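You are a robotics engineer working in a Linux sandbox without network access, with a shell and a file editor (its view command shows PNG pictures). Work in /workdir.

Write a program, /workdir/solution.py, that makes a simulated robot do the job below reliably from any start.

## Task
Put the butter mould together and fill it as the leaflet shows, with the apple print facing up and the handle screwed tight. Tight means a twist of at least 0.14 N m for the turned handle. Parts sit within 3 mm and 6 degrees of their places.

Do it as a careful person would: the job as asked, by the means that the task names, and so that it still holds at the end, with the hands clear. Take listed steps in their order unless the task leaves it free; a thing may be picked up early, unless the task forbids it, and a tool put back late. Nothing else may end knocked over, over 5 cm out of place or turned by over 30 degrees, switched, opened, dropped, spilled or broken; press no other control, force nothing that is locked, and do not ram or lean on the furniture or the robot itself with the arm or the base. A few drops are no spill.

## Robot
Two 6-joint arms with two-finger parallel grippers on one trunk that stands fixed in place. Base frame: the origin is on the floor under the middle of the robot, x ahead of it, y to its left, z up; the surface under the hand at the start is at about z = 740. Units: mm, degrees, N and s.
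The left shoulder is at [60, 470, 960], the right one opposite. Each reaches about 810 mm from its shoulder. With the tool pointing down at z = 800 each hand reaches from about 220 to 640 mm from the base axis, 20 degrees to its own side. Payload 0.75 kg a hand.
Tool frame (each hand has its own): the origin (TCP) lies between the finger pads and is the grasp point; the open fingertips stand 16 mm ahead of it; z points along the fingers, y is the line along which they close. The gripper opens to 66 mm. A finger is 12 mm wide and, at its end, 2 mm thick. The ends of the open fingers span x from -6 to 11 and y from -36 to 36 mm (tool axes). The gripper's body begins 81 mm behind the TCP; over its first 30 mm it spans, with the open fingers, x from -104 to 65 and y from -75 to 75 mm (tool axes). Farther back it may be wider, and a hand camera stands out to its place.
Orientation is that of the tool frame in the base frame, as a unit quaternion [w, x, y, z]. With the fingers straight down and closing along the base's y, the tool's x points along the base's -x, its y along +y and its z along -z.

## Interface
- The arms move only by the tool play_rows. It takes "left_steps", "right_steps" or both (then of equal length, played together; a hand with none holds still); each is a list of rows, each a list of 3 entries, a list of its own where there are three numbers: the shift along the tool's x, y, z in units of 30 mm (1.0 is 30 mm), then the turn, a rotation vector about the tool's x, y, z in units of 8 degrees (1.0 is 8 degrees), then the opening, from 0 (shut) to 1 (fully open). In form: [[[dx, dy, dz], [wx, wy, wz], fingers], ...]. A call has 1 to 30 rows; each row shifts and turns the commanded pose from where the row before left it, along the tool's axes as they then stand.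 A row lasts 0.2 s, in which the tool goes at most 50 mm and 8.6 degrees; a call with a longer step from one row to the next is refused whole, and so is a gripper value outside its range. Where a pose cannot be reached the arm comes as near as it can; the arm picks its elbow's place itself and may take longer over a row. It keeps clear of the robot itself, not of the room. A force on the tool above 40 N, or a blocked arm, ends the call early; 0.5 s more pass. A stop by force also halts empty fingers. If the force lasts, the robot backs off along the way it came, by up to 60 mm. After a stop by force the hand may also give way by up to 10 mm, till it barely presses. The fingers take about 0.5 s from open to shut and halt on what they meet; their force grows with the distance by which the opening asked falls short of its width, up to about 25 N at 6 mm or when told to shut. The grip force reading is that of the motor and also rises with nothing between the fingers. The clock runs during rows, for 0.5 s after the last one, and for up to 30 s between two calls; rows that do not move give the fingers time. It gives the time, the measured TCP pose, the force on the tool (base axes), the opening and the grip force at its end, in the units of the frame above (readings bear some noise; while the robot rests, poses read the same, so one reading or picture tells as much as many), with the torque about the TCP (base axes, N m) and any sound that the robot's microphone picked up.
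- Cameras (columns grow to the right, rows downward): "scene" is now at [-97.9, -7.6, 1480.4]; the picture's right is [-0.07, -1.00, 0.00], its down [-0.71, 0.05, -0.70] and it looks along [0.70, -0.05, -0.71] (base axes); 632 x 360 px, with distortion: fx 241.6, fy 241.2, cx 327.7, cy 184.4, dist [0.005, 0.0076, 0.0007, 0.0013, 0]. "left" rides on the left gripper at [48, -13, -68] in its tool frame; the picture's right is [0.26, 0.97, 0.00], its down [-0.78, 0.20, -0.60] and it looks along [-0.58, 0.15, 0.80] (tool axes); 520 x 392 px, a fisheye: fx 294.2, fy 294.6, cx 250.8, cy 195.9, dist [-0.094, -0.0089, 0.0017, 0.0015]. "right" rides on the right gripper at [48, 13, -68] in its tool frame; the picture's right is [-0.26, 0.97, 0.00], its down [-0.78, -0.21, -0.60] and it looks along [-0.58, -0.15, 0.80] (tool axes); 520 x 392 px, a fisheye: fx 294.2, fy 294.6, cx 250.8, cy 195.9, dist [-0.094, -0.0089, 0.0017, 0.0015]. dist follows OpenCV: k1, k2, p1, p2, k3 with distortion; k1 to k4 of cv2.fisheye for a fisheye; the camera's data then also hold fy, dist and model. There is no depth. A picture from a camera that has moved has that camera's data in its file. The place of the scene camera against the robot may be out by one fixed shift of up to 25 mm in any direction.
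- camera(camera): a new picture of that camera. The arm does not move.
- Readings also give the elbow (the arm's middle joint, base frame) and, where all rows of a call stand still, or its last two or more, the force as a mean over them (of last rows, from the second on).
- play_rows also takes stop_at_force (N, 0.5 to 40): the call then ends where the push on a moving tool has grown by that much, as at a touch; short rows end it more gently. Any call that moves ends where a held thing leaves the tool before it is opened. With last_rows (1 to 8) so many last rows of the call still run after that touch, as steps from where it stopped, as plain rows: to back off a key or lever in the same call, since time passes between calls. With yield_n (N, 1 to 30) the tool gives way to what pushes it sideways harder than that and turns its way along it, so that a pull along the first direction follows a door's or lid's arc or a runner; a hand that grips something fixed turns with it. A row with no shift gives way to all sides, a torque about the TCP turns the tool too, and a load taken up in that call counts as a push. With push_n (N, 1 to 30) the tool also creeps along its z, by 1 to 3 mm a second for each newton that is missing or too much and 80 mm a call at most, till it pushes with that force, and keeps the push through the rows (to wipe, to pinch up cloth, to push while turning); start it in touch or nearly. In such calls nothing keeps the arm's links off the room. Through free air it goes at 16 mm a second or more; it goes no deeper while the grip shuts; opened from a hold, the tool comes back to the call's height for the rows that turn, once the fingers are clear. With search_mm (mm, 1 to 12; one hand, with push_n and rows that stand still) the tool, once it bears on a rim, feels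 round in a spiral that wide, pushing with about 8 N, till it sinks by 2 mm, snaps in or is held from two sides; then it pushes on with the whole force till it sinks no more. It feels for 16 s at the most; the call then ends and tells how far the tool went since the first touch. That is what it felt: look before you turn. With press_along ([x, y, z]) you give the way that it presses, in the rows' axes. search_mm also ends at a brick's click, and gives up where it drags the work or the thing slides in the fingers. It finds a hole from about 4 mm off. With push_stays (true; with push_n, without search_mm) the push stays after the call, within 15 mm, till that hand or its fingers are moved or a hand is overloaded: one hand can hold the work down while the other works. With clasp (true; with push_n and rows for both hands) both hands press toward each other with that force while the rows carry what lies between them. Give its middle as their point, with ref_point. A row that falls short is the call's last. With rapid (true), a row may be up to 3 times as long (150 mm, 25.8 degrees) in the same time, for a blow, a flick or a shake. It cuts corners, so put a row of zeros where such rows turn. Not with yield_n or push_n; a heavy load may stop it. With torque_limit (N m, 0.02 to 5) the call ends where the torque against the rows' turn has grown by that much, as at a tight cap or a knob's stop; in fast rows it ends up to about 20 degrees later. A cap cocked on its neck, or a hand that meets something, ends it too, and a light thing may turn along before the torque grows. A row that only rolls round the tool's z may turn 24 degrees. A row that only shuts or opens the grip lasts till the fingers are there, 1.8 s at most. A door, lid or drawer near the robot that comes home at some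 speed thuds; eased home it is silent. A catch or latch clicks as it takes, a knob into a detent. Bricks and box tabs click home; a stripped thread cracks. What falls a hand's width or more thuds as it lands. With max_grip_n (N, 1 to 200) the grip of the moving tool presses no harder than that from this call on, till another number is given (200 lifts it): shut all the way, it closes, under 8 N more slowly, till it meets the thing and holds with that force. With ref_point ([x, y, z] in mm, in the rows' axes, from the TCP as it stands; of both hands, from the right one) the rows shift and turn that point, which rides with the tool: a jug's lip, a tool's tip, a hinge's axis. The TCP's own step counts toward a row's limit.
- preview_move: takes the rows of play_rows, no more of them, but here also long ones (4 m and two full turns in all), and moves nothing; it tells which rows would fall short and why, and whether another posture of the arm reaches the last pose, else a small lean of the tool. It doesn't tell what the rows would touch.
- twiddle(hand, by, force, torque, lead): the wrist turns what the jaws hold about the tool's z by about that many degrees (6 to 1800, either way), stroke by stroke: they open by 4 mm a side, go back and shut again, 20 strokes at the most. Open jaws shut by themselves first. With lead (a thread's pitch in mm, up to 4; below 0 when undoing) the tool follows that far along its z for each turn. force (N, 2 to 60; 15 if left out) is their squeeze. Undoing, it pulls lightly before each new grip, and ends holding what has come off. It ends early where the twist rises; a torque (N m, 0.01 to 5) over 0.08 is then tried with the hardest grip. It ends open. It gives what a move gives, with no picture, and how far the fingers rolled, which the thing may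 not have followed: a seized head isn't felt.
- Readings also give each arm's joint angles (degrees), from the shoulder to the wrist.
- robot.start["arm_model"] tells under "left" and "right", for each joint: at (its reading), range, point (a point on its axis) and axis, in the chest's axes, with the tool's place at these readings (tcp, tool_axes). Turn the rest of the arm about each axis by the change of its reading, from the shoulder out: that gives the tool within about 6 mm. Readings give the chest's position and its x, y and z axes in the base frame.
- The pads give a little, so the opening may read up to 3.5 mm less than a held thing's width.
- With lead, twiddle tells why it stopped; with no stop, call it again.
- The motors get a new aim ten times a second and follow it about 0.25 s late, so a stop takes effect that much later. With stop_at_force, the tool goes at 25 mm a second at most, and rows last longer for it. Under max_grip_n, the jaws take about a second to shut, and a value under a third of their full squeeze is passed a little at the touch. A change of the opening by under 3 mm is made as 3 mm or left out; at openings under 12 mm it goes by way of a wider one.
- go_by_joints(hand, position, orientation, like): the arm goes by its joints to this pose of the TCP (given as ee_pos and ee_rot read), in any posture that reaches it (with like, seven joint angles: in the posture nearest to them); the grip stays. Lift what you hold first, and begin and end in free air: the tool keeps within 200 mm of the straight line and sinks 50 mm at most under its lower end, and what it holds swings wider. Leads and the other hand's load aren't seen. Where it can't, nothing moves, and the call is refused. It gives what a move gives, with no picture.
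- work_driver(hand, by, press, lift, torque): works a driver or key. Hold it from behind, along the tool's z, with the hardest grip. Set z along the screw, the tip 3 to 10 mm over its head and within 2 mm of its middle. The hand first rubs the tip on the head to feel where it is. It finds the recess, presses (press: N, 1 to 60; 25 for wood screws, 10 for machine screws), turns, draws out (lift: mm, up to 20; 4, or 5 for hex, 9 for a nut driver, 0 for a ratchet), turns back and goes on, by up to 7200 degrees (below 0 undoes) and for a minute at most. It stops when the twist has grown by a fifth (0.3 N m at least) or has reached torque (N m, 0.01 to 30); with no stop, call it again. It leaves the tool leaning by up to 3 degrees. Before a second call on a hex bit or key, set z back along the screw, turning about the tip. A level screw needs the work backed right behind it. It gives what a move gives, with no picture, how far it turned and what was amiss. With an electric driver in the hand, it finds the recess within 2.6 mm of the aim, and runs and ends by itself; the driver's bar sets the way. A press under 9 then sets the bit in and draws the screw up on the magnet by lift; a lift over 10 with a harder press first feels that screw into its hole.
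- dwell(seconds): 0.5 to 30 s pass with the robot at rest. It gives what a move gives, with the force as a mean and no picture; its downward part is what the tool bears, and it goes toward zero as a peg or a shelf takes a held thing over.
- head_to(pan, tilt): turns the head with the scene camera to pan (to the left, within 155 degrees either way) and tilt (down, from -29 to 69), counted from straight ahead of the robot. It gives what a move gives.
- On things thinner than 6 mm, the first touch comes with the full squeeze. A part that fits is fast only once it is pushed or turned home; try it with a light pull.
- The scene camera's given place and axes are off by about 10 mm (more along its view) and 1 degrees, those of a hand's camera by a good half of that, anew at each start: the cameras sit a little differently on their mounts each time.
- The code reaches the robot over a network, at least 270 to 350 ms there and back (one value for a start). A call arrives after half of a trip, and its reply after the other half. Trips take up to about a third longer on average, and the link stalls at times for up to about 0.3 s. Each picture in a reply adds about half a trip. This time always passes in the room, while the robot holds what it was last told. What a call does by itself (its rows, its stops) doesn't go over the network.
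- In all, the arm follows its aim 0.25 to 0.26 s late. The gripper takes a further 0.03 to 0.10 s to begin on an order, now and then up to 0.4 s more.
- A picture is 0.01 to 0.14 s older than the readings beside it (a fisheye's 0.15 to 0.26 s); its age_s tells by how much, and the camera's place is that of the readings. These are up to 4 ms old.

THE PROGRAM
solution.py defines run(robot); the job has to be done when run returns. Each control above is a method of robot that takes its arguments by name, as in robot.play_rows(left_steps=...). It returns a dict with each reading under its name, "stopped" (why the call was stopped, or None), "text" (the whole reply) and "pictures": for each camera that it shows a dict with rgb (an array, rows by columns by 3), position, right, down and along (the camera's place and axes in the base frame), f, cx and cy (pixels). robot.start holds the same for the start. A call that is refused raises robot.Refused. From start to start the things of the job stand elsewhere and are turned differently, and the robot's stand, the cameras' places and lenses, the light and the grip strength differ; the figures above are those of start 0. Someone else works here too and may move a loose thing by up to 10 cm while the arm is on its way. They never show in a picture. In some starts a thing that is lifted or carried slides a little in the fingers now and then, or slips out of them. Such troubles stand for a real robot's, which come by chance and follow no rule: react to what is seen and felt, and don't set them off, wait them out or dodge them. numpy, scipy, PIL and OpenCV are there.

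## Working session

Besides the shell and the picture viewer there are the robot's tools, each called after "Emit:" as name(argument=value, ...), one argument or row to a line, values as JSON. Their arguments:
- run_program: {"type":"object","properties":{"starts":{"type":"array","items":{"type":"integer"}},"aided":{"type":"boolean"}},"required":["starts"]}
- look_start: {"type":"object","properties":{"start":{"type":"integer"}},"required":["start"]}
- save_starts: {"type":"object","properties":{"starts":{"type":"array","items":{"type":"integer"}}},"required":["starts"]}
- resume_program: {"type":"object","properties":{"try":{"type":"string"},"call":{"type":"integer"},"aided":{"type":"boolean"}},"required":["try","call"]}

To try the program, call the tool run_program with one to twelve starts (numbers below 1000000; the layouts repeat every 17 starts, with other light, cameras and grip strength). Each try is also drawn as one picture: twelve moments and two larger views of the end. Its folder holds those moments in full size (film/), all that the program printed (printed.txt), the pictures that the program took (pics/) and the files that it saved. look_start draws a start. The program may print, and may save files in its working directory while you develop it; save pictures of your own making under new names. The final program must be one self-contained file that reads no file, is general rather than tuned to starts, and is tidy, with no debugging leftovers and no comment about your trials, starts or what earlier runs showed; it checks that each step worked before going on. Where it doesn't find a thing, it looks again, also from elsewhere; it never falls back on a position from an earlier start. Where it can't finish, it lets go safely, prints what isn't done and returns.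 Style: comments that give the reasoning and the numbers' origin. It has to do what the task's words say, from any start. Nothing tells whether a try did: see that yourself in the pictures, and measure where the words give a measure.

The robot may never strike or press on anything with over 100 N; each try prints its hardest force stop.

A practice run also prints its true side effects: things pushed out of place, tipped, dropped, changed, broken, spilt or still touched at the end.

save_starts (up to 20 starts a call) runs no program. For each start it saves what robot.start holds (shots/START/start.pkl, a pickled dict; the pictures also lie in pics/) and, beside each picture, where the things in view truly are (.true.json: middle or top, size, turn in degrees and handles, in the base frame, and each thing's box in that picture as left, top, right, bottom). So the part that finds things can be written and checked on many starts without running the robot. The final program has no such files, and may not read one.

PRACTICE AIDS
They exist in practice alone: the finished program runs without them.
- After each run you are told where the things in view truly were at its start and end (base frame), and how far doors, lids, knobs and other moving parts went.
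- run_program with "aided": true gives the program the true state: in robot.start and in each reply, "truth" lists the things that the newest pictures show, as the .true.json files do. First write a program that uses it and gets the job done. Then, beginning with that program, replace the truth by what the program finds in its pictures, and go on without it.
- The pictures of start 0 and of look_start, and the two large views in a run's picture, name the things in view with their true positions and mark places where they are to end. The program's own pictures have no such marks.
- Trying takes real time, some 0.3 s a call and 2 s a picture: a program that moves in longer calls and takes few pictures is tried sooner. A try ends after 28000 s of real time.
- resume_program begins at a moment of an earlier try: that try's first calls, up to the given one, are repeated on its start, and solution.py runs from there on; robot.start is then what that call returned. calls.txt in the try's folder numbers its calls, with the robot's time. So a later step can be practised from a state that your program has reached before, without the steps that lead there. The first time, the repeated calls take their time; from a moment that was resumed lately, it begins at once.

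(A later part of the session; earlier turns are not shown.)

```bash
cd /workdir; cat src/h_job.py
```

```text
# ----------------------------------------------------------- seeing the table

def hand_pose(x, y, z, azimuth=0.0, lean=0.0):
    return shift(x, y, z) @ turn(z=azimuth) @ turn(y=-lean) @ DOWN


# Views (x, y, z, azimuth, lean) that cover the left half of the table from different sides.
SURVEY = np.array([(330, 380, 980, 0, 0), (290, 130, 980, 0, 0), (330, 200, 960, -50, 10), (490, 160, 970, 0, 0),
                   (480, 330, 960, -70, 0), (530, 400, 970, -10, 0), (400, 200, 970, 70, 0)])
PARKED = (260, 640, 1000, 40, 0)

# The leaflet's steps. Each kind's seats on the base: their places along it and their height; how far above
# its seat a part first meets others; and about how far above it the fingers let go. They do not fit between
# the walls and the butter or the pressing board, and an end held further down would lever the sides over.
# The handle's seat is where its thread begins.
Fit = collections.namedtuple("Fit", "places height entry drop")
FITS = {
    "print": Fit([0], 24, 9, 0),
    "side": Fit([0], 14.3, 22, 0),
    "end": Fit([-56.9, 56.9], 24.7, 66, 16),
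    "clamp": Fit([-74.35, 74.35], 66.5, 24, 0),
    "butter": Fit([0], 36, 54, 26),
    "press": Fit([0], 80, 10.5, 6),
    "handle": Fit([0], 100, 10.5, 0),
}
RIM = 90.5  # height of the walls


class Bench:
    """Both arms, and what they know of the table. One arm works at a time; the other one is parked."""

    def __init__(self, robot):
        self.robot, self.world = robot, World()
        self.arms = [Arm(self.world, robot, side) for side in ("left", "right")]
        self.mould = guises("base", 1)[0]  # what to look for when the base is lost

    @property
    def base(self):
        return self.bodies("base")[0]

    def bodies(self, kind):
        return [b for b in self.world.bodies if b.kind == kind]

    def fitted(self, kind):
        return [b for b in self.bodies(kind) if b.parent is self.base]

    def missing(self):
        return [kind for kind, count in COUNTS.items() if len(self.bodies(kind)) < count]

    def seats(self, kind):
        """The poses that a kind of part may take, in the base's axes: for each place both ways round."""
        fit, sides = FITS[kind], sorted(self.fitted("side"), key=lambda b: b.local[1, 3])
        if kind == "side":
            return np.array([turn(z=a) @ shift(y=-35.8, z=fit.height) for a in (0, 0, 180, 180)])
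        seats = [shift(x, 0, fit.height) for x in fit.places]
        if kind == "handle":
            seats = [b.local @ shift(z=fit.height - FITS["press"].height) for b in self.fitted("press")] or seats
        elif len(sides) == 2 and kind != "print":
            # The sides have a millimetre of play, and their grooves and notches with them.
            near, far = (b.local @ shift(z=0 if b.lean else 70) for b in sides)
            pairs = [(apply(near, (x, 0, 0)), apply(far, (-x, 0, 0))) for x in fit.places]
            seats = [shift(*(a + b)[:2] / 2, fit.height) @ turn(z=(heading(b - a) - 90) * (len(pairs) > 1)) for a, b in pairs]
        return np.array([seat @ turn(z=a) for seat in seats for a in (0, 180)])

    def seat_of(self, body):
        """The number of the place that the body is seated in, or None. The fits themselves bound it sideways."""
        slack = {"side": [5, 5, 2.8, 12, 5, 6], "handle": [5, 5, 7, 8, 8, 360]}.get(body.kind, [5, 5, 2.8, 5, 5, 6])
        for k, seat in enumerate(self.seats(body.kind) if body.parent is self.base else ()):
            off = unstep(inv(seat) @ body.local)
            off[2] = max(off[2], -off[2] - 6)  # nothing can lie under its seat; that is the picture's error
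            if (off * np.where(np.arange(6) == 2, 1, np.sign(off)) < slack).all():
                return k // 2

    def open_seats(self, kind):
        filled = [self.seat_of(body) for body in self.bodies(kind)]
        return [k for k in range(2 * COUNTS[kind]) if k // 2 not in filled]

    def nearest_arm(self, point):
        return self.arms[int(point[1] < 0)]

    def mirrored(self, arm, x, y, z, azimuth, lean):
        """The joints for a pose given for the left arm."""
        k = np.sign(SHOULDER[arm.side][1])
        return within_reach(arm, hand_pose(x, k * y, z, k * azimuth, lean), 0)

    def park(self, arm):
        if not arm.parked:
            arm.travel(self.mirrored(arm, *PARKED))
            arm.parked = True

    def go(self, arm, q):
        self.park(arm.other)
        arm.parked = False
        arm.travel(q)

    def leans(self, body):
        """The leans that a body may have; a clamp keeps the sides upright."""
        holder = getattr(body.parent, "kind", None)
        return (0,) if holder == "base" and (body.kind != "side" or self.fitted("clamp")) else LEANS.get(holder, (0,))

    def locate(self, picture, body, plays=(0, 3, 10), enough=0.75):
        """Matches a body, allowing for a lean, for a nudge to it or to what it stands in, and for an arm that
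        reads worse than usual. Returns how well it fitted."""
        def suppose(guess):
            play, lean = guess
            picture.arm.tool.loosen(min(play, 3) * np.array([1, 1, 1, 0.15, 0.15, 0.15]))
            body.root().loosen(play * ON_TABLE * [1, 1, 1, 1, 1, 0.7], axes=pose(None, body.root().middle()))
            if body.parent:
                body.loosen(min(play, 2) * np.array([0.5, 0.5, 0.3, 1.5, 1.5, 0.5]))
            if len(leans) > 1:
                loose = np.array([0.1, 0.2, 0, 0.7, 0, 0.1] if body.kind == "side" else [0.2, 0.1, 0, 0, 0.7, 0.1])
                body.loosen(loose * (1 if lean == body.lean or body.parent.kind == "base" else 3))
            body.set_lean(lean)

        leans = self.leans(body)
        guesses = {(play, lean): 0.05 * (k + (lean != body.lean)) for k, play in enumerate(plays) for lean in leans}
        return self.world.follow(picture, body, suppose, guesses, enough)

    def observe(self, picture, skip=()):
        """Corrects all that a picture shows. Returns how well each body fitted (None: not in view)."""
        boards = [b for b in self.world.bodies if b not in skip and len(self.leans(b)) > 1]
        seen = {b: self.locate(picture, b, [0], 0.85) for b in boards if self.world.in_view(picture, b)}
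        return {**seen, **self.world.observe(picture, [*skip, *seen])}

    def look(self, arm):
        picture = arm.picture()
        return picture, self.observe(picture)

    def views_of(self, arm, point, distances):
        """Looks at a point from straight ahead, from the left and from the right."""
        for distance, swing in zip(distances, (0, 60, -60)):
            self.go(arm, viewpoint(arm, point, distance, swing))
            yield self.look(arm)

    def scene_picture(self):
        for arm in self.arms:
            self.park(arm)
        data = self.robot.camera(camera="scene")["pictures"]["scene"]
        if self.world.scene_camera is None:
            U, _, V = np.linalg.svd(np.c_[data["right"], data["down"], data["along"]])
            self.world.scene_camera = Frame(self.world, None, pose(U @ V, data["position"]), [15, 15, 18, 0.8, 0.8, 0.8])
        picture = Picture(data, white_balance(data["rgb"]))
        self.world.mask_robot(picture)
        return picture

    def calibrate(self):
        """Each hand camera learns its place from its fingers' outlines, and each arm its offsets from the base,
        which is large and easy to find. Returns the pictures of the base."""
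        self.arms[0].call("head_to", pan=0, tilt=48)
        hints = [T[0][:3, 3] for T in proposals(self.world, [self.scene_picture()], self.mould, True, 3)]
        hints += [np.array([x, y, TABLE]) for x, y in ((450, 0), (400, 220), (400, -220))]
        pictures = []
        for arm in self.arms:
            self.go(arm, self.mirrored(arm, *SURVEY[0]))
            for width in (30, 66):
                arm.set_opening(width)
                picture, fingers = arm.picture(mask=False), Fingers(arm.width)
                self.world.match(picture, arm.tool, lambda T: Sighting(picture, fingers, T))
            while not self.bodies("base"):
                if not hints:
                    raise Trouble("the base is not to be found")
                self.go(arm, viewpoint(arm, hints[0], 340))
                find(self.world, [arm.picture()], self.mould, hints.pop(0))
            pictures += [picture for picture, _ in self.views_of(arm, self.base.middle(), (340, 260, 260))]
        return pictures

    def take_stock(self, looks, pictures=(), near=None):
        """Forgets the things that the looks did not show in their places, and searches the pictures for all that lacks."""
        world, tally = self.world, collections.Counter()
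        pictures = [*pictures, *(picture for picture, _ in looks)]
        for _, seen in looks:
            for body, share in seen.items():
                if share is not None and (near is None or np.linalg.norm(body.middle() - near) < 200):
                    # In the mould wood shows poorly on wood, so there one sighting outweighs several misses.
                    tally[body] += -1 if not share else 3 if body.parent and body.parent.kind == "base" else 1
        for body in sorted(world.bodies, key=lambda b: b.parent is not None):
            members = body.group()[1:] or [body] if "rack" in body.kind else body.group()
            if body in world.bodies and sum(tally[b] for b in members) < (-1 if body.parent else 0):
                note("LOST", body.kind)
                self.forget(body.root() if "rack" in body.root().kind else body)  # a rack is found best with its boards
        with world.reviewing():
            map_table(world, pictures)
            for kind in COUNTS:
                while len(self.bodies(kind)) < COUNTS[kind] and self.search(kind, pictures, near):
                    pass
            if not self.bodies("slate"):
                find(world, pictures, guises("slate", 1)[0], near)
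            map_table(world, pictures)

    def forget(self, body):
        if body.kind == "base":
            self.mould = [(b.kind, inv(body.pose()) @ b.pose()) for b in body.group()]
        self.world.bodies = [b for b in self.world.bodies if not b.rides_on(body)]

    def search(self, kind, pictures, near):
        """Looks for a part in its rack, on the table and in the mould. Returns whether it was found."""
        world = self.world
        if kind == "base" or not self.bodies("base"):
            return kind == "base" and find(world, pictures, self.mould, near)
        rack, slots = RACK_SLOTS.get(kind, (None, ()))
        due = all(not self.open_seats(earlier) for earlier in list(FITS)[:list(FITS).index(kind)])
        groups = guises(kind, 0 if self.bodies(rack) else COUNTS[kind] - len(self.bodies(kind)))
        return (any(find_in(world, pictures, kind, holder, T, lean) for holder in self.bodies(rack) for lean in LEANS[rack] for T in slots)
                or any(find(world, pictures, group, near) for group in groups)
                or due and self.world.handled[kind] and
                any(find_in(world, pictures, kind, self.base, T) for T in self.seats(kind)[self.open_seats(kind)[::2]]))

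    def survey(self, pictures=()):
        """Looks over the whole table, and again from shifted places as long as something lacks."""
        for offset in ((0, 0, 0, 0, 0), (-40, 50, -30, 25, 10), (30, -40, -40, -25, 15)):
            looks = []
            for arm in sorted(self.arms, key=lambda arm: arm.parked):
                for view in SURVEY + offset:
                    self.go(arm, self.mirrored(arm, *view))
                    looks.append(self.look(arm))
            scene = self.scene_picture()
            for base in self.bodies("base"):
                self.world.see(scene, base)
            self.take_stock(looks, [scene, *pictures])
            if not self.missing():
                return
            pictures = []
        raise Trouble("not to be found: " + ", ".join(self.missing()))


# ---------------------------------------------------------------- single acts

class Hands(Bench):
    """Picking up, setting down, sliding, fitting and screwing. Each act raises Trouble unless it is seen or felt to work."""

    def confirm(self, arm, body):
        """Takes a picture, which has to show the body about where it is expected."""
        picture, was = arm.picture(), inv(arm.pose()) @ body.pose()
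        share = self.locate(picture, body)
        note("confirm", body.kind, share, unstep(inv(was) @ inv(arm.pose()) @ body.pose()))
        self.observe(picture, [body])
        if not share:
            raise Trouble(f"the {body.kind} is not where it was")

    def check_hold(self, arm):
        """Measures how the part sits in the fingers, between which it may have slid or swung."""
        def suppose(slid):
            arm.held.local = shift(slid or 0) @ arm.held.local
            arm.held.loosen([0.7, 0.1, 0.7, 0.2, 0.9, 0.2] if slid is None else [2.5, 0.1, 6, 0.2, 4, 0.2], axes=arm.pose())

        if arm.width < arm.grip.width - 5:
            raise Trouble(f"the {arm.held.kind} has slipped out")
        # Few edges tell a board's place along its length, so each stretch of it is searched by itself.
        picture, guesses = arm.picture(), {None: 0, **{slid: 0.03 + abs(slid) / 600 for slid in range(-12, 13, 4)}}
        share = self.world.follow(picture, arm.held, suppose, guesses, 0.93)
        note("hold", share, unstep(inv(arm.held.local @ arm.grip.after)))
        if not share:
            raise Trouble(f"the {arm.held.kind} is not seen in the hand")
        return picture

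    def reach_for(self, arm, body, grip):
        """Brings the open fingers down round a part, steering by the hand's camera."""
        def above(height):
            return shift(z=height) @ body.upright() @ grip.before

        arm.opening = grip.gape(body)
        self.go(arm, arm.joints_for(above(APPROACH)))
        if body.kind == "handle" and body.parent is None:
            body.loosen([3, 3, 0, 0, 0, 3], axes=pose(None, body.middle()))  # it rolls
        self.confirm(arm, body)
        arm.opening = grip.gape(body)
        top = apply(body.pose(), body.shape.points)[:, 2].max() - apply(above(0), (3.5, 0, 16))[2]
        arm.settle(above(min(top + 10, APPROACH)))
        self.confirm(arm, body)
        arm.settle(above(0), 1.5, 3)
        note("at grip", unstep(inv(above(0)) @ arm.pose()))
        if np.linalg.norm((arm.pose() - above(0))[:3, 3]) > 5:
            raise Trouble(f"the fingers do not get down to the {body.kind}")

    def ease_shut(self, arm, body, grip):
        """Narrows the fingers step by step, so that they turn a board square and upright without flinging it."""
        for width in np.arange(grip.width + 1, arm.opening - 3, 4)[::-1]:
            arm.set_opening(width)
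        body.set_lean(0)

    def shut_on(self, arm, body, grip):
        if grip.skew or body.lean:
            self.ease_shut(arm, body, grip)
        arm.set_opening(0, max_grip_n=5.5 if body.kind == "butter" else 200)  # butter dents from 7 N on
        note("gripped", arm.width, arm.reply[arm.side + "_gripper_force"])
        if not -4 < arm.width - grip.width < 3:
            raise Trouble(f"the {body.kind} is not square between the fingers")

    def pick(self, arm, body, grip):
        self.reach_for(arm, body, grip)
        self.shut_on(arm, body, grip)
        # The pads square the part up and centre it; along them it stays where it was. Its rack turns with it.
        support, was = body.root(), body.pose()
        body.attach(arm.tool)
        body.local = step(unstep(body.local @ grip.before) * [1, 0, 1, 0, 1, 0]) @ inv(grip.after)
        body.loosen(np.array([1.0, 0.5, 1.0, 1.0, 1.5, 1.0]) * (2 if grip.skew else 1), [1, 0, 1, 0, 1, 0], arm.pose())
        arm.held, arm.grip = body, grip
        self.world.handled[body.kind] += 1
        if support is not body:
            support.set_pose(was @ turn(z=0.9 * grip.skew) @ inv(was) @ support.pose())
            support.loosen((1.5 + abs(grip.skew) / 4) * ON_TABLE)
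        arm.settle(shift(z=30) @ arm.pose(), 3.0, 4)  # the base's weight alone pulls the arm down by 25 mm
        self.check_hold(arm)

    def withdraw(self, arm):
        """Opens the fingers a little and takes them straight up."""
        held, arm.held = arm.width, None
        if arm.opening < held + 5:
            arm.set_opening(held + 11)
            if arm.width < arm.opening - 4:
                # The fingers press on walls from within and would lift them: they go up barely open.
                note("WEDGED", held, arm.width)
                arm.set_opening(held + 1.5)
        arm.rise(APPROACH)

    def set_down(self, arm, goal):
        """Stands the held part on the table."""
        def above(height):
            return shift(z=height) @ goal @ inv(body.local)

        body = arm.held
        self.go(arm, arm.joints_for(above(25)))
        with contextlib.suppress(Trouble):  # seen or not, it has to be put down
            self.check_hold(arm)
        arm.settle(above(8), 2.0)
        arm.line(above(-3), 2)
        if body.pose()[2, 3] > goal[2, 3] + 2:
            arm.line(above(-7), 2)
        note("set down", unstep(inv(goal) @ body.pose()))
        body.attach(None)
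        body.set_pose(shift(*(body.pose() - goal)[:2, 3]) @ goal)
        body.loosen(2.5 * ON_TABLE, [1, 1, 0, 0, 0, 1], pose(None, body.middle()))
        self.withdraw(arm)
        self.confirm(arm, body)

    def carry(self, arm, body, grip, goal):
        self.pick(arm, body, grip)
        self.set_down(arm, goal)

    def slide(self, arm, body, grip, goal):
        """Slides a thing, and the rack that it may stand in, along the table."""
        self.reach_for(arm, body, grip)
        if grip.width:
            self.shut_on(arm, body, grip)
        start, end = (shift(z=0 if grip.width else -7) @ T for T in (arm.pose(), goal @ grip.after))
        arm.line(start)
        arm.line(end, 3, start)
        root = body.root()
        root.set_pose(goal @ inv(body.pose()) @ root.pose())
        root.loosen(4 * ON_TABLE, axes=pose(None, root.middle()))
        self.withdraw(arm)
        self.confirm(arm, body)

    def check_mould(self, arm):
        """Measures the held part and the mould under it in one picture."""
        def shares():
            seen = self.observe(picture, [arm.held])
            note("mould", [(b.kind, round(float(seen[b]), 2)) for b in self.base.group() if seen.get(b) is not None])
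            return {body: seen[body] > 0 for body in self.base.group() if seen.get(body) is not None}

        picture = self.check_hold(arm)
        found = shares()
        if 2 * sum(found.values()) < len(found):
            any(self.locate(picture, body) for body in found)
            found = shares()
            if 3 * sum(found.values()) < len(found):
                raise Trouble("the mould is not as it was")

    def shaken(self):
        """After a push the mould may have slid a little, and its parts within their play."""
        self.base.loosen(0.7 * ON_TABLE)
        for part in self.base.group()[1:]:
            part.loosen([0.3, 0.3, 0.05, 0.3, 0.1, 0.1])

    def lower_into(self, arm, seat):
        """Lowers the held part into its seat (a function that gives its pose), or as near to it as the fingers can go."""
        def above(height, aside=0.0):
            return shift(z=height) @ seat() @ shift(aside) @ inv(body.local)

        def miss():
            return unstep(inv(seat()) @ body.pose())

        body, entry = arm.held, FITS[arm.held.kind].entry
        self.go(arm, arm.joints_for(above(entry + 25)))
        for attempt, aside in enumerate((0, 0, 1.2, -1.2)):
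            if attempt and body.kind == "side" and abs(miss()[4]) > 1.5:
                aside = 1.2 * np.sign(miss()[4])  # one end came down on the rim and tipped it: go toward the other
            self.check_mould(arm)
            note("wait", miss())
            for height, within in [(entry + 11, 1.2)] + [(entry + 5, 0.9)] * 3:
                arm.settle(above(height, aside), within)
                self.check_mould(arm)
                note("hover", miss())
                if within < 1 and (np.abs(miss() - [aside, 0, height, 0, 0, 0]) < [1.5, 1.5, 3.5, 3, 2, 2]).all():
                    break
            tips = apply(inv(self.base.pose()) @ above(0), np.array(Fingers(arm.width).corners)[:, 0])[..., 2].min()
            drop = max(RIM + 3 - tips, 0) if body.kind in ("butter", "press") else FITS[body.kind].drop
            # An end that just misses the grooves spreads the sides; swayed along them, it lets them fall back onto it.
            sways = [0, 1.3, -1.3] if body.kind == "end" else []
            # The shake leaves the hand within 3 mm of its command; more than that, and the part bears on a rim.
            while height > drop and miss()[2] < height + 4.5:
                height = max(height - (9 if sways or height > entry else 12), drop - 1)
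                arm.line(above(height, sways.pop(0) if sways else aside * (height > entry - 10)), 2)
                note("down", height, miss(), np.array(arm.reply[arm.side + "_force"]))
            if miss()[2] > 4.5 and body.kind in ("print", "side"):
                arm.feel_in(8, 4)  # only the base is firm enough to be felt over
            self.shaken()
            self.check_mould(arm)
            note("end", miss())
            if miss()[2] < drop + 3.8 and (np.abs(miss()[:2]) < 5).all():
                return
            note("AGAIN", body.kind, miss())
            arm.rise(max(entry + 15 - miss()[2], 10))
        raise Trouble(f"the {body.kind} does not go in")

    def fit(self, arm, number):
        """Puts the held part into the seat of that number."""
        def seat():
            return self.base.pose() @ self.seats(body.kind)[number]

        body = arm.held
        self.lower_into(arm, seat)
        # Let go, the part settles somewhere between where it was held and its seat.
        resting = seat() @ step(unstep(inv(seat()) @ body.pose()) * [0.5, 0.5, 0, 0, 0, 0.5])
        body.attach(self.base)
        body.set_pose(resting)
        body.loosen(np.zeros(6), 0)
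        self.withdraw(arm)
        picture = arm.picture()
        self.observe(picture, [body])
        share = self.world.follow(picture, body, lambda play: body.loosen(play * np.array([0.7, 0.7, 1, 0.8, 0.8, 0.7])),
                                  {1.2: 0, 4: 0.08, 9: 0.16}, 0.75)
        note("seated", body.kind, share, unstep(inv(seat()) @ body.pose()), [b.lean for b in self.fitted("side")])
        if not share or self.seat_of(body) is None:
            raise Trouble(f"the {body.kind} is not seen in its seat")
        # It lies on its seat, which is known better than a picture from above can tell.
        body.set_pose(seat() @ step(unstep(inv(seat()) @ body.pose()) * [1, 1, 0.3, 0.3, 0.3, 1]))
        body.loosen([0, 0, 0.2, 0.2, 0.2, 0], [1, 1, 0.3, 0.3, 0.3, 1])

    def straighten(self, side):
        """Stands a leaning side upright by narrowing the fingers round its top."""
        _, arm, grip, _ = best_transfer(self.world, side, pinches(76, 20, 0, 12, (0, -20, 20)), side.upright())
        note("STRAIGHTEN", arm and arm.side)
        if not arm:
            raise Trouble("a leaning side is out of reach")
        self.reach_for(arm, side, grip)
        self.ease_shut(arm, side, grip)
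        self.shaken()
        self.withdraw(arm)
        self.look(arm)

    def screw(self, handle):
        """Turns the handle on by one stroke of the wrist. Returns whether it is tight.

        The thread takes three turns. The twist reads up to 0.1 N m of friction, so 0.3 leaves a margin over the
        0.14 asked for. A weak grip slips before that; a twist that stays over 0.24 then still holds 0.14.
        """
        def cost(arm, grip):
            T = handle.pose() @ grip.before
            return reach_cost(arm, T @ turn(z=150)) + abs(arm.joints_for(T)[5] + 150) / 10 + 0.5 * arm.parked

        arm, grip = min(itertools.product(self.arms, SCREWING_GRIPS), key=lambda option: cost(*option))
        self.reach_for(arm, handle, grip)
        self.shut_on(arm, handle, grip)
        tight, start = False, arm.q[5]
        while not tight and arm.q[5] < 145 and arm.roll(160 - arm.q[5], 8, torque_limit=0.1):
            twists = []
            while len(twists) < 8 and max(twists, default=0) < 0.3 and arm.q[5] < 168:
                arm.roll(2, 1)
                twists.append(arm.twist())
            note("twist", arm.q[5], np.array(twists) * 100)
            tight = len(twists) > 1 and np.mean(twists[-2:]) > 0.24
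        # The thread's pitch is 1.5 mm.
        handle.local = handle.local @ shift(z=-1.5 * (arm.q[5] - start) / 360)
        handle.loosen([0.5, 0.5, 0.5, 0.5, 0.5, 0])
        self.shaken()
        self.withdraw(arm)
        self.confirm(arm, handle)
        note("stroke", arm.side, start, tight, unstep(inv(self.seats("handle")[0]) @ handle.local))
        return tight
```

```bash
cd /workdir; cat src/i_steps.py src/f_arm.py
```

```text
# ------------------------------------------------------------------- the job

EASY = 3.0  # a transfer that costs less than this is made at once


def sparing_rack(body, grips):
    """The grips that leave the rack in which a board stands within 22 degrees of how it stood at first."""
    rack = body.root()
    turned = unstep(inv(rack.home) @ rack.pose())[5]
    return [g for g in grips if "rack" not in rack.kind or not g.skew or abs(turned + g.skew) < 22]


class Job(Hands):
    """Decides what to do next from what is on the table now, so that it can go on after any mishap."""

    def __init__(self, robot):
        super().__init__(robot)
        self.site, self.tight, self.strokes = None, False, 0

    def off_site(self, body, poses):
        """The poses at which a body leaves room round the mould, where it stands or is to stand."""
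        with supposing(self.base, self.base.pose() if self.site is None else self.site):
            return poses[gaps(body, poses, [self.base]) > 60]

    def spots(self, body, worth):
        """Free places on the table for a body, and what each costs; worth(poses) is the cost of going on from there."""
        level = np.array([flat(x, y, yaw) for x in range(260, 580, 30) for y in range(-450, 451, 30) for yaw in range(0, 360, 30)])
        found = []
        for poses in (level @ group[0][1] for group in guises(body.kind, 1) if len(group) == 1):
            poses = self.off_site(body, poses[gaps(body, poses, self.world.bodies, self.world.free) > 30])
            cost = worth(poses) + np.linalg.norm(poses[:, :3, 3] - body.middle(), axis=1) / 300
            best = np.argsort(cost)[:300]
            found.append((poses[best], cost[best]))
        return [np.concatenate(column) for column in zip(*found)]

    def slides(self, root):
        """Poses to which a thing can be slid without meeting others. A rack stays within 42 mm and 24 degrees of its home."""
        start, rack = root.pose(), "rack" in root.kind
        middle = root.middle()
        poses = np.array([shift(*middle) @ turn(z=way) @ shift(far) @ turn(z=spin - way) @ shift(*-middle) @ start
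                          for far in ((10, 25, 40) if rack else (25, 50, 80, 120)) for way in range(0, 360, 30)
                          for spin in ((0, -12, 12, -23, 23) if rack else (0, -20, 20, -40, 40))])
        if rack:
            moved = np.array([unstep(inv(root.home) @ T) for T in poses])
            poses = poses[(np.linalg.norm(moved[:, :2], axis=1) < 42) & (np.abs(moved[:, 5]) < 24)]
        elif self.site is not None and root is not self.base:
            poses = self.off_site(root, poses)
        ways = np.array([between(start, T, 4) for T in poses]).reshape(-1, 4, 4)
        room = gaps(root, np.vstack([[start], ways]), self.world.bodies, self.world.free)
        return poses[room[1:].reshape(-1, 4).min(1) >= np.clip(room[0], CELL - 1, 10)]

    def bring_nearer(self, body, grips, goals, rise, direct):
        """Carries or slides a part to where it is easier to take, if that beats the direct cost. Returns whether it did."""
        def worth(poses):
            # Where it is still out of reach, nearer is better.
            far = np.min([np.linalg.norm(poses[:, :3, 3] - shoulder, axis=1) for shoulder in SHOULDER.values()], 0)
            onward = onward_cost(self.arms, grips, poses, goals, rise)
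            if body.kind == "handle" and grips is SCREWING_GRIPS:
                upright = np.array([flat(400, y, yaw) for y in (-250, 250) for yaw in range(0, 360, 60)])
                onward = np.where(poses[:, 2, 2] > 0.9, onward, 3 + onward_cost(self.arms, KNOB_GRIPS, poses, upright))
            return 1 + np.minimum(onward, 15 + np.maximum(far - 500, 0) / 8)

        def gainful(poses):
            cost = worth(poses)
            return np.where(cost < limit, cost, np.inf)

        now = worth(body.upright()[None])[0]
        root, options, limit = body.root(), [], min(direct, now - 1 if now > 15 else np.inf)
        if root is body or root is self.base:
            spots, cost = self.spots(body, gainful)
            options.append((best_transfer(self.world, body, GRIPS[body.kind], spots, cost), self.carry, body, spots))
        if root is body or "rack" in root.kind:
            slides = self.slides(root) @ inv(root.pose())
            cost = gainful(slides @ body.upright()) + (2 if root is body and root is not self.base else 0)
            for member in root.group()[root is not body:]:
                poses = slides @ member.upright()
                options.append((best_transfer(self.world, member, SLIDING_GRIPS[member.kind], poses, cost), self.slide, member, poses))
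        (cost, arm, grip, k), act, member, poses = min(options, key=lambda option: option[0][0])
        note("nearer", body.kind, direct, cost, act.__name__, arm and (arm.side, unstep(inv(member.pose()) @ poses[k]), grip.skew))
        if cost >= 1.3 * direct:
            return False
        act(arm, member, grip, poses[k])
        return True

    def prepare_site(self):
        """Gets the base to where both arms work well on it, with room round it. Returns whether anything was to do."""
        base = self.base
        if self.site is not None and np.linalg.norm((base.pose() - self.site)[:3, 3]) < 12 and abs(base.pose()[:3, 0] @ self.site[:3, 0]) > 0.99:
            if gaps(base, base.pose()[None], self.world.bodies)[0] > 8:
                return False
        sites = np.array([base.pose()] + [flat(x, y, yaw) for x in range(300, 400, 20) for y in range(-60, 61, 20)
                                          for yaw in range(0, 180, 15)])
        cost = 1.5 * (np.arange(len(sites)) > 0)
        for kind, fit in FITS.items():
            grips = [g for g in (SCREWING_GRIPS if kind == "handle" else GRIPS[kind]) if g.cost < 1]
            after, price = np.array([g.after for g in grips]), np.array([g.cost for g in grips])
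            arms = {self.nearest_arm(b.middle()) for b in self.bodies(kind)}
            for arm, seat in itertools.product(arms, self.seats(kind)[::2]):
                cost += (price + reach_cost(arm, sites[:, None] @ seat @ after, fit.entry + 25)).min(1) / (2 * len(arms))
        # The print board goes on first; the other parts have to be picked up beside the standing walls.
        movable = [b for b in self.world.bodies if b.kind in FITS and b.parent is None]
        near = np.array([gaps(base, sites, [b]) < (12 if b.kind == "print" else 35) for b in movable])
        fixed = gaps(base, sites, [b for b in self.world.bodies if b not in movable], self.world.free) < 10
        fixed[0] = False
        k = np.argmin(cost + 1.5 * near.sum(0) + 1000 * fixed)
        self.site = sites[k]
        note("site", k, unstep(sites[k])[[0, 1, 5]], cost[k], [b.kind for b, n in zip(movable, near[:, k]) if n])
        for body in itertools.compress(movable, near[:, k]):
            grips = SCREWING_GRIPS if body.kind == "handle" else GRIPS[body.kind]
            if self.bring_nearer(body, grips, self.site @ self.seats(body.kind), FITS[body.kind].entry + 25, np.inf):
                return True
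            raise Trouble(f"the {body.kind} cannot be cleared away")
        if k == 0:
            return False
        goals = np.array([self.site, self.site @ turn(z=180)])
        cost, arm, grip, k = best_transfer(self.world, base, GRIPS["base"], goals)
        if cost > 5 and self.bring_nearer(base, GRIPS["base"], goals, APPROACH, cost):
            return True
        if not arm:
            raise Trouble("the base is out of reach")
        self.carry(arm, base, grip, goals[k])
        return True

    def deliver(self, kind):
        """Fits one more part of a kind, or does what has to come first."""
        fit, numbers = FITS[kind], self.open_seats(kind)
        grips, rise = SCREWING_GRIPS if kind == "handle" else GRIPS[kind], fit.entry + 25 - fit.drop
        goals = self.base.pose() @ self.seats(kind)[numbers] @ shift(z=fit.drop)
        plans = [(best_transfer(self.world, b, sparing_rack(b, grips), goals, 0, rise), b)
                 for b in self.bodies(kind) if self.seat_of(b) is None]
        # The harder board comes first, while the other one can still serve to slide their rack by.
        for (cost, arm, grip, k), body in sorted(plans, key=lambda plan: -plan[0][0]):
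            note("plan", kind, cost, arm and (arm.side, unstep(grip.after), grip.skew))
            if cost > EASY and self.bring_nearer(body, grips, goals, rise, cost):
                return
            if arm:
                self.pick(arm, body, grip)
                return self.fit(arm, numbers[k])
        raise Trouble(f"the {kind} is out of reach")

    def advance(self):
        """Does the next thing that is to be done. Returns False when nothing is left."""
        if len(self.base.group()) == 1 and self.prepare_site():
            return True
        self.site = None
        leaning_sides = [b for b in self.fitted("side") if b.lean]
        due = [kind for kind in FITS if self.open_seats(kind)]
        if leaning_sides and not self.fitted("clamp"):
            self.straighten(leaning_sides[0])
        elif due:
            self.tight, self.strokes = False, 0
            self.deliver(due[0])
        elif not self.tight:
            self.strokes += 1
            if self.strokes > 8:
                raise Trouble("the handle does not get tight")
            self.tight = self.screw(self.bodies("handle")[0])
        else:
            return not self.inspect()
        return True

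    def inspect(self):
        """Looks the finished mould over from three sides. Returns whether all parts are in their seats."""
        arm = min(self.arms, key=lambda arm: arm.parked)
        self.take_stock(list(self.views_of(arm, self.base.middle() + [0, 0, 50], (230, 230, 230))))
        note("inspect", [(b.kind, unstep(b.local).round(1).tolist()[:3]) for b in self.base.group()[1:]])
        if self.missing():
            raise Trouble("gone from the mould: " + ", ".join(self.missing()))
        return not any(self.open_seats(kind) for kind in FITS)

    def free_hand(self):
        """Stands what the working hand still holds on a free spot, or lets go of what it is on."""
        arm = min(self.arms, key=lambda arm: arm.parked)
        body = arm.held
        if body and arm.width > arm.grip.width - 5:
            spots, cost = self.spots(body, lambda poses: reach_cost(arm, poses @ inv(body.local), APPROACH, arm.grip.bend))
            cost += [3 * crowding(self.world, goal @ inv(body.local), arm.width + 11, [body]) for goal in spots]
            if np.isfinite(cost).any():
                arm.rise(np.clip(TABLE + 125 - body.pose()[2, 3], 0, 90))
                self.set_down(arm, spots[cost.argmin()])
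                return arm
        if body:
            self.forget(body)
        self.withdraw(arm)
        return arm

    def recover(self):
        """After a mishap: frees the hand, then looks where things are now."""
        place = np.r_[min(self.arms, key=lambda arm: arm.parked).pose()[:2, 3], TABLE + 20]
        arm = self.free_hand()
        self.take_stock(list(self.views_of(arm, place, (300, 260, 260))), near=place)
        if self.missing():
            self.survey()

    def work(self):
        """Does the job, going on after mishaps; a dozen of them, or a part that cannot be found, end it."""
        self.survey(self.calibrate())
        mishaps, upset = 0, False
        for _ in range(70):
            try:
                if upset:
                    self.recover()
                upset = False
                checkpoint(self)
                if not self.advance():
                    return
            except (Trouble, self.robot.Refused) as trouble:
                note("TROUBLE", trouble)
                mishaps, upset = mishaps + 1, True
                if mishaps == 12 or str(trouble).startswith("not to be found"):
                    raise
        raise Trouble("too many steps")

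    def undone(self):
        if not self.bodies("base"):
            return ["all of it"]
        return [f"the {kind} is not in place" for kind in FITS if self.open_seats(kind)] + ["the handle is not tight"] * (not self.tight)


def run(robot):
    job = Job(robot)
    try:
        job.work()
        print("The mould is put together and filled, and its handle is tight.")
    except (Trouble, robot.Refused) as trouble:
        print(f"Stopped: {trouble}. Not done: {'; '.join(job.undone())}.")
        with contextlib.suppress(Trouble, robot.Refused):
            job.free_hand()
    for arm in job.arms:
        with contextlib.suppress(Trouble, robot.Refused):
            job.park(arm)
# -------------------------------------------------------------------- motion

def read_pose(reply, side):
    w, x, y, z = reply[side + "_ee_rot"]
    return pose(Rotation.from_quat([x, y, z, w]).as_matrix(), reply[side + "_ee_pos"])


def between(A, B, n):
    """n poses on the straight way from A to B, the last one B."""
    turning = unstep(inv(A) @ B)[3:]
    return np.array([pose((A @ turn(*turning * t))[:3, :3], A[:3, 3] + t * (B - A)[:3, 3]) for t in np.arange(1, n + 1) / n])


class Arm(Linkage):
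    """Drives one arm to true poses.

    Friction lets each joint rest anywhere within a band round its command, which is up to 10 mm at
    the tool. A shake of the command half as wide again as that band hardly moves the arm but takes it
    to the band's middle, to about 0.7 mm. What then still lacks (sag, load) is learnt and added.
    """

    # Half the band of each joint, measured by moving it to and fro: the hand 300 mm out from the shoulder, and 520 mm.
    BAND_NEAR, BAND_FAR = np.array([[0.16, 0.6, 0.48, 0.24, 0.3, 0.26], [0.16, 0.95, 0.48, 0.24, 0.3, 0.26]])
    SAG_FAR = np.array([0.0, -0.7, 0.0, 0.0, 0.0, 0.0])  # what the command has to add against the arm's weight
    PHASE = np.array([1, 0, 2, 3, 0, 1])  # in rows, four to a shake; chosen so that the joints do not add up

    def __init__(self, world, robot, side):
        self.robot, self.command = robot, read_pose(robot.start, side)
        super().__init__(world, side, solve_joints(side, self.command))
        self.opening, self.width = 66.0, robot.start[side + "_gripper_width"]
        self.gains = white_balance(robot.start["pictures"][side]["rgb"])
        self.bias, self.lessons = np.zeros(6), 0  # lessons: how often the bias was corrected at this place
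        self.adrift = False  # whether the robot's command is known only roughly
        self.parked, self.held, self.grip = False, None, None

    def friction(self, path):
        """The band and the sag at each of a path's joint readings."""
        out = UPPER_ARM * np.sin(np.radians(path[:, 1:2] + ELBOW_KINK)) + FOREARM * np.sin(np.radians(path[:, 1:2] + path[:, 2:3]))
        far = ramp(out, 300, 520)
        return self.BAND_NEAR + far * (self.BAND_FAR - self.BAND_NEAR), far * self.SAG_FAR

    def pose(self):
        return self.tool.pose()

    def call(self, control, **options):
        """Runs one of the robot's controls. Returns why it ended early, if it did."""
        reply = getattr(self.robot, control)(**options)
        for arm in self.world.arms:
            arm.moved_to(solve_joints(arm.side, read_pose(reply, arm.side)))
            arm.width = reply[arm.side + "_gripper_width"]
        self.reply = reply
        why = reply["stopped"] or next((key for key in reply if "out of reach" in key), None)
        if why or "push_n" in options:
            self.command, self.adrift = read_pose(reply, self.side), "the commanded pose is now the measured" not in str(why)
        return why

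    def play(self, commands, pace=1.0, **options):
        """Plays a list of commanded poses as rows."""
        rows, poses = [], []
        for target in commands:
            v = unstep(inv(self.command) @ target)
            n = int(max(np.linalg.norm(v[:3]) / 48, np.linalg.norm(v[3:]) / 8.4) / pace) + 1  # a row's limits
            for T in between(self.command, target, n):
                v, self.command = unstep(inv(self.command) @ T), T
                rows.append([(v[:3] / 30).tolist(), (v[3:] / 8).tolist(), self.opening / 66])
                poses.append(T)
        for i in range(0, len(rows), 30):
            why = self.call("play_rows", **{self.side + "_steps": rows[i:i + 30]}, **options)
            stop = re.match(r"stopped in row (\d+).*force on the tool passed", why or "")
            if stop and pace > 0.1:
                # Far out, friction and load alone can read as 40 N; going on slowly cures that.
                note("FORCE", why[:18], self.side, self.q)
                return self.play(poses[i + int(stop[1]) - 1:], 0.12 if pace == 1 else 0.06, **options)
            if why:
                raise Trouble(why)

    def follow(self, path, push):
        """Commands a path of joint readings; push is what each row adds against friction, in bands."""
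        band, sag = self.friction(path)
        self.play([chain(self.side, q)[0] for q in np.clip(path + push * band + sag + self.bias, JOINT_LOW - 4, JOINT_HIGH + 0.3)])

    def sweep(self, corners, pace):
        """Goes through joint readings at an even pace (mm a row), easing in and out, since jerks read as forces."""
        corners = [self.q, *corners]
        fine = np.vstack([[self.q]] + [np.linspace(a, b, 13)[1:] for a, b in zip(corners, corners[1:])])
        tips = np.array([chain(self.side, q)[0][:3, 3] for q in fine])
        rows = np.maximum(np.linalg.norm(np.diff(tips, axis=0), axis=1) / pace,
                          (np.abs(np.diff(fine, axis=0)) / [4, 4, 4, 6, 6, 7]).max(1))
        rows = np.r_[0, np.cumsum(rows + 1e-9)]
        n = int(rows[-1]) + 3
        ease = np.minimum(np.minimum(np.arange(1, n + 1), np.arange(n, 0, -1)), 2.5)
        path = np.array([np.interp(np.cumsum(ease) / ease.sum() * rows[-1], rows, c) for c in fine.T]).T
        path[1:-1] = (path[:-2] + 2 * path[1:-1] + path[2:]) / 4
        self.follow(path, np.clip(np.diff(path, axis=0, prepend=[self.q]) * 5, -1, 1))
        self.lessons = 0

    def travel(self, goal):
        """Goes to joint readings by a clear way."""
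        self.sweep(route(self, goal), 10.0 if self.laden() else 16.0 if self.held else 30.0)

    def laden(self):
        return self.held is not None and self.held.kind == "base"

    def line(self, T, pace=4.0, start=None):
        """Goes straight to a true pose, so many mm a row, under a shake that dies away there. Returns what the joints lack."""
        start = self.pose() if start is None else start
        v = unstep(inv(start) @ T)
        poses = between(start, T, int(max(np.linalg.norm(v[:3]) / pace, np.linalg.norm(v[3:]) / (0.5 * pace))) + 2)
        path = self.joints_for(np.array([*poses, *[T] * 12]))
        if joint_room(path).min() < min(joint_room(self.q), 0) - 0.1:
            raise Trouble(f"the {self.side} arm cannot reach")
        k, width = np.arange(len(path))[:, None], 0.5 if self.laden() else 1.55
        self.follow(path, width * np.minimum((len(path) - 1 - k) / 14, 1) * np.cos((k + self.PHASE) * np.pi / 2))
        return path[-1] - self.q

    def settle(self, T, within=1.5, tries=4):
        """Goes straight to a pose in free air and corrects until it is that near (twice as much in height)."""
        for _ in range(tries):
            lack, self.lessons = self.line(T), self.lessons + 1
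            # A small lack is mostly the shake's own scatter, so it is averaged; a large one is taken nearly whole.
            error = np.linalg.norm((self.pose() - T)[:3, 3] * [1, 1, 0.5])
            self.bias += (0.85 if error > 2.5 else max(0.85 / self.lessons, 0.35)) * np.clip(lack, -2.5, 2.5)
            if self.adrift:
                self.command = chain(self.side, self.q + self.friction(self.q[None])[1][0])[0]
                self.bias, self.lessons, self.adrift = np.zeros(6), 0, False
            if error < within:
                break

    def rise(self, height):
        """Goes straight up; at the end of the arm's reach, up and back."""
        T = shift(z=height) @ self.pose()
        if joint_room(self.joints_for(between(self.pose(), T, 5))).min() > -0.05:
            self.settle(T, 4.0, 2)
        else:
            self.sweep([within_reach(self, T, 0)], 6.0)

    def feel_in(self, force, width):
        """Presses down and feels round in a spiral until the held part sinks into its place."""
        why = self.call("play_rows", **{self.side + "_steps": [[[0, 0, 0], [0, 0, 0], self.opening / 66]] * 5},
                        push_n=force, search_mm=width, press_along=(-self.command[2, :3]).tolist())
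        note("feel", why and why[28:70], self.reply.get(f"the {self.side} tool went since the first touch"))
        self.anchor()

    def anchor(self):
        """After a push the robot's command is not known; a stop at the lightest touch sets it to the measured pose."""
        if self.adrift:
            why = self.call("play_rows", **{self.side + "_steps": [[(-self.command[2, :3] / 30).tolist(), [0, 0, 0], self.opening / 66]] * 6},
                            stop_at_force=0.5)
            note("anchor", why and why[:50], self.adrift)
            if not why:
                self.command = read_pose(self.reply, self.side)

    def roll(self, angle, pace, **options):
        """Turns the hand about its own axis, so many degrees a row. Returns why it ended early, if it did."""
        rows = int(abs(angle) / pace) + 1
        for n in [30] * (rows // 30) + [rows % 30] * (rows % 30 > 0):
            self.command = self.command @ turn(z=angle * n / rows)
            why = self.call("play_rows", **{self.side + "_steps": [[[0, 0, 0], [0, 0, angle / rows / 8], self.opening / 66]] * n}, **options)
            if why:
                return why

    def twist(self):
        """The torque with which the held thing resists a roll (N m)."""
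        return -np.dot(self.reply[self.side + "_wrist_torque"], read_pose(self.reply, self.side)[:3, 2])

    def set_opening(self, width, **options):
        self.opening = float(np.clip(width, 0, 66))
        self.play([self.command] * 3, **options)

    def picture(self, mask=True):
        picture = Picture(self.robot.camera(camera=self.side)["pictures"][self.side], self.gains, self)
        if mask:
            self.world.mask_robot(picture)
        return picture
```

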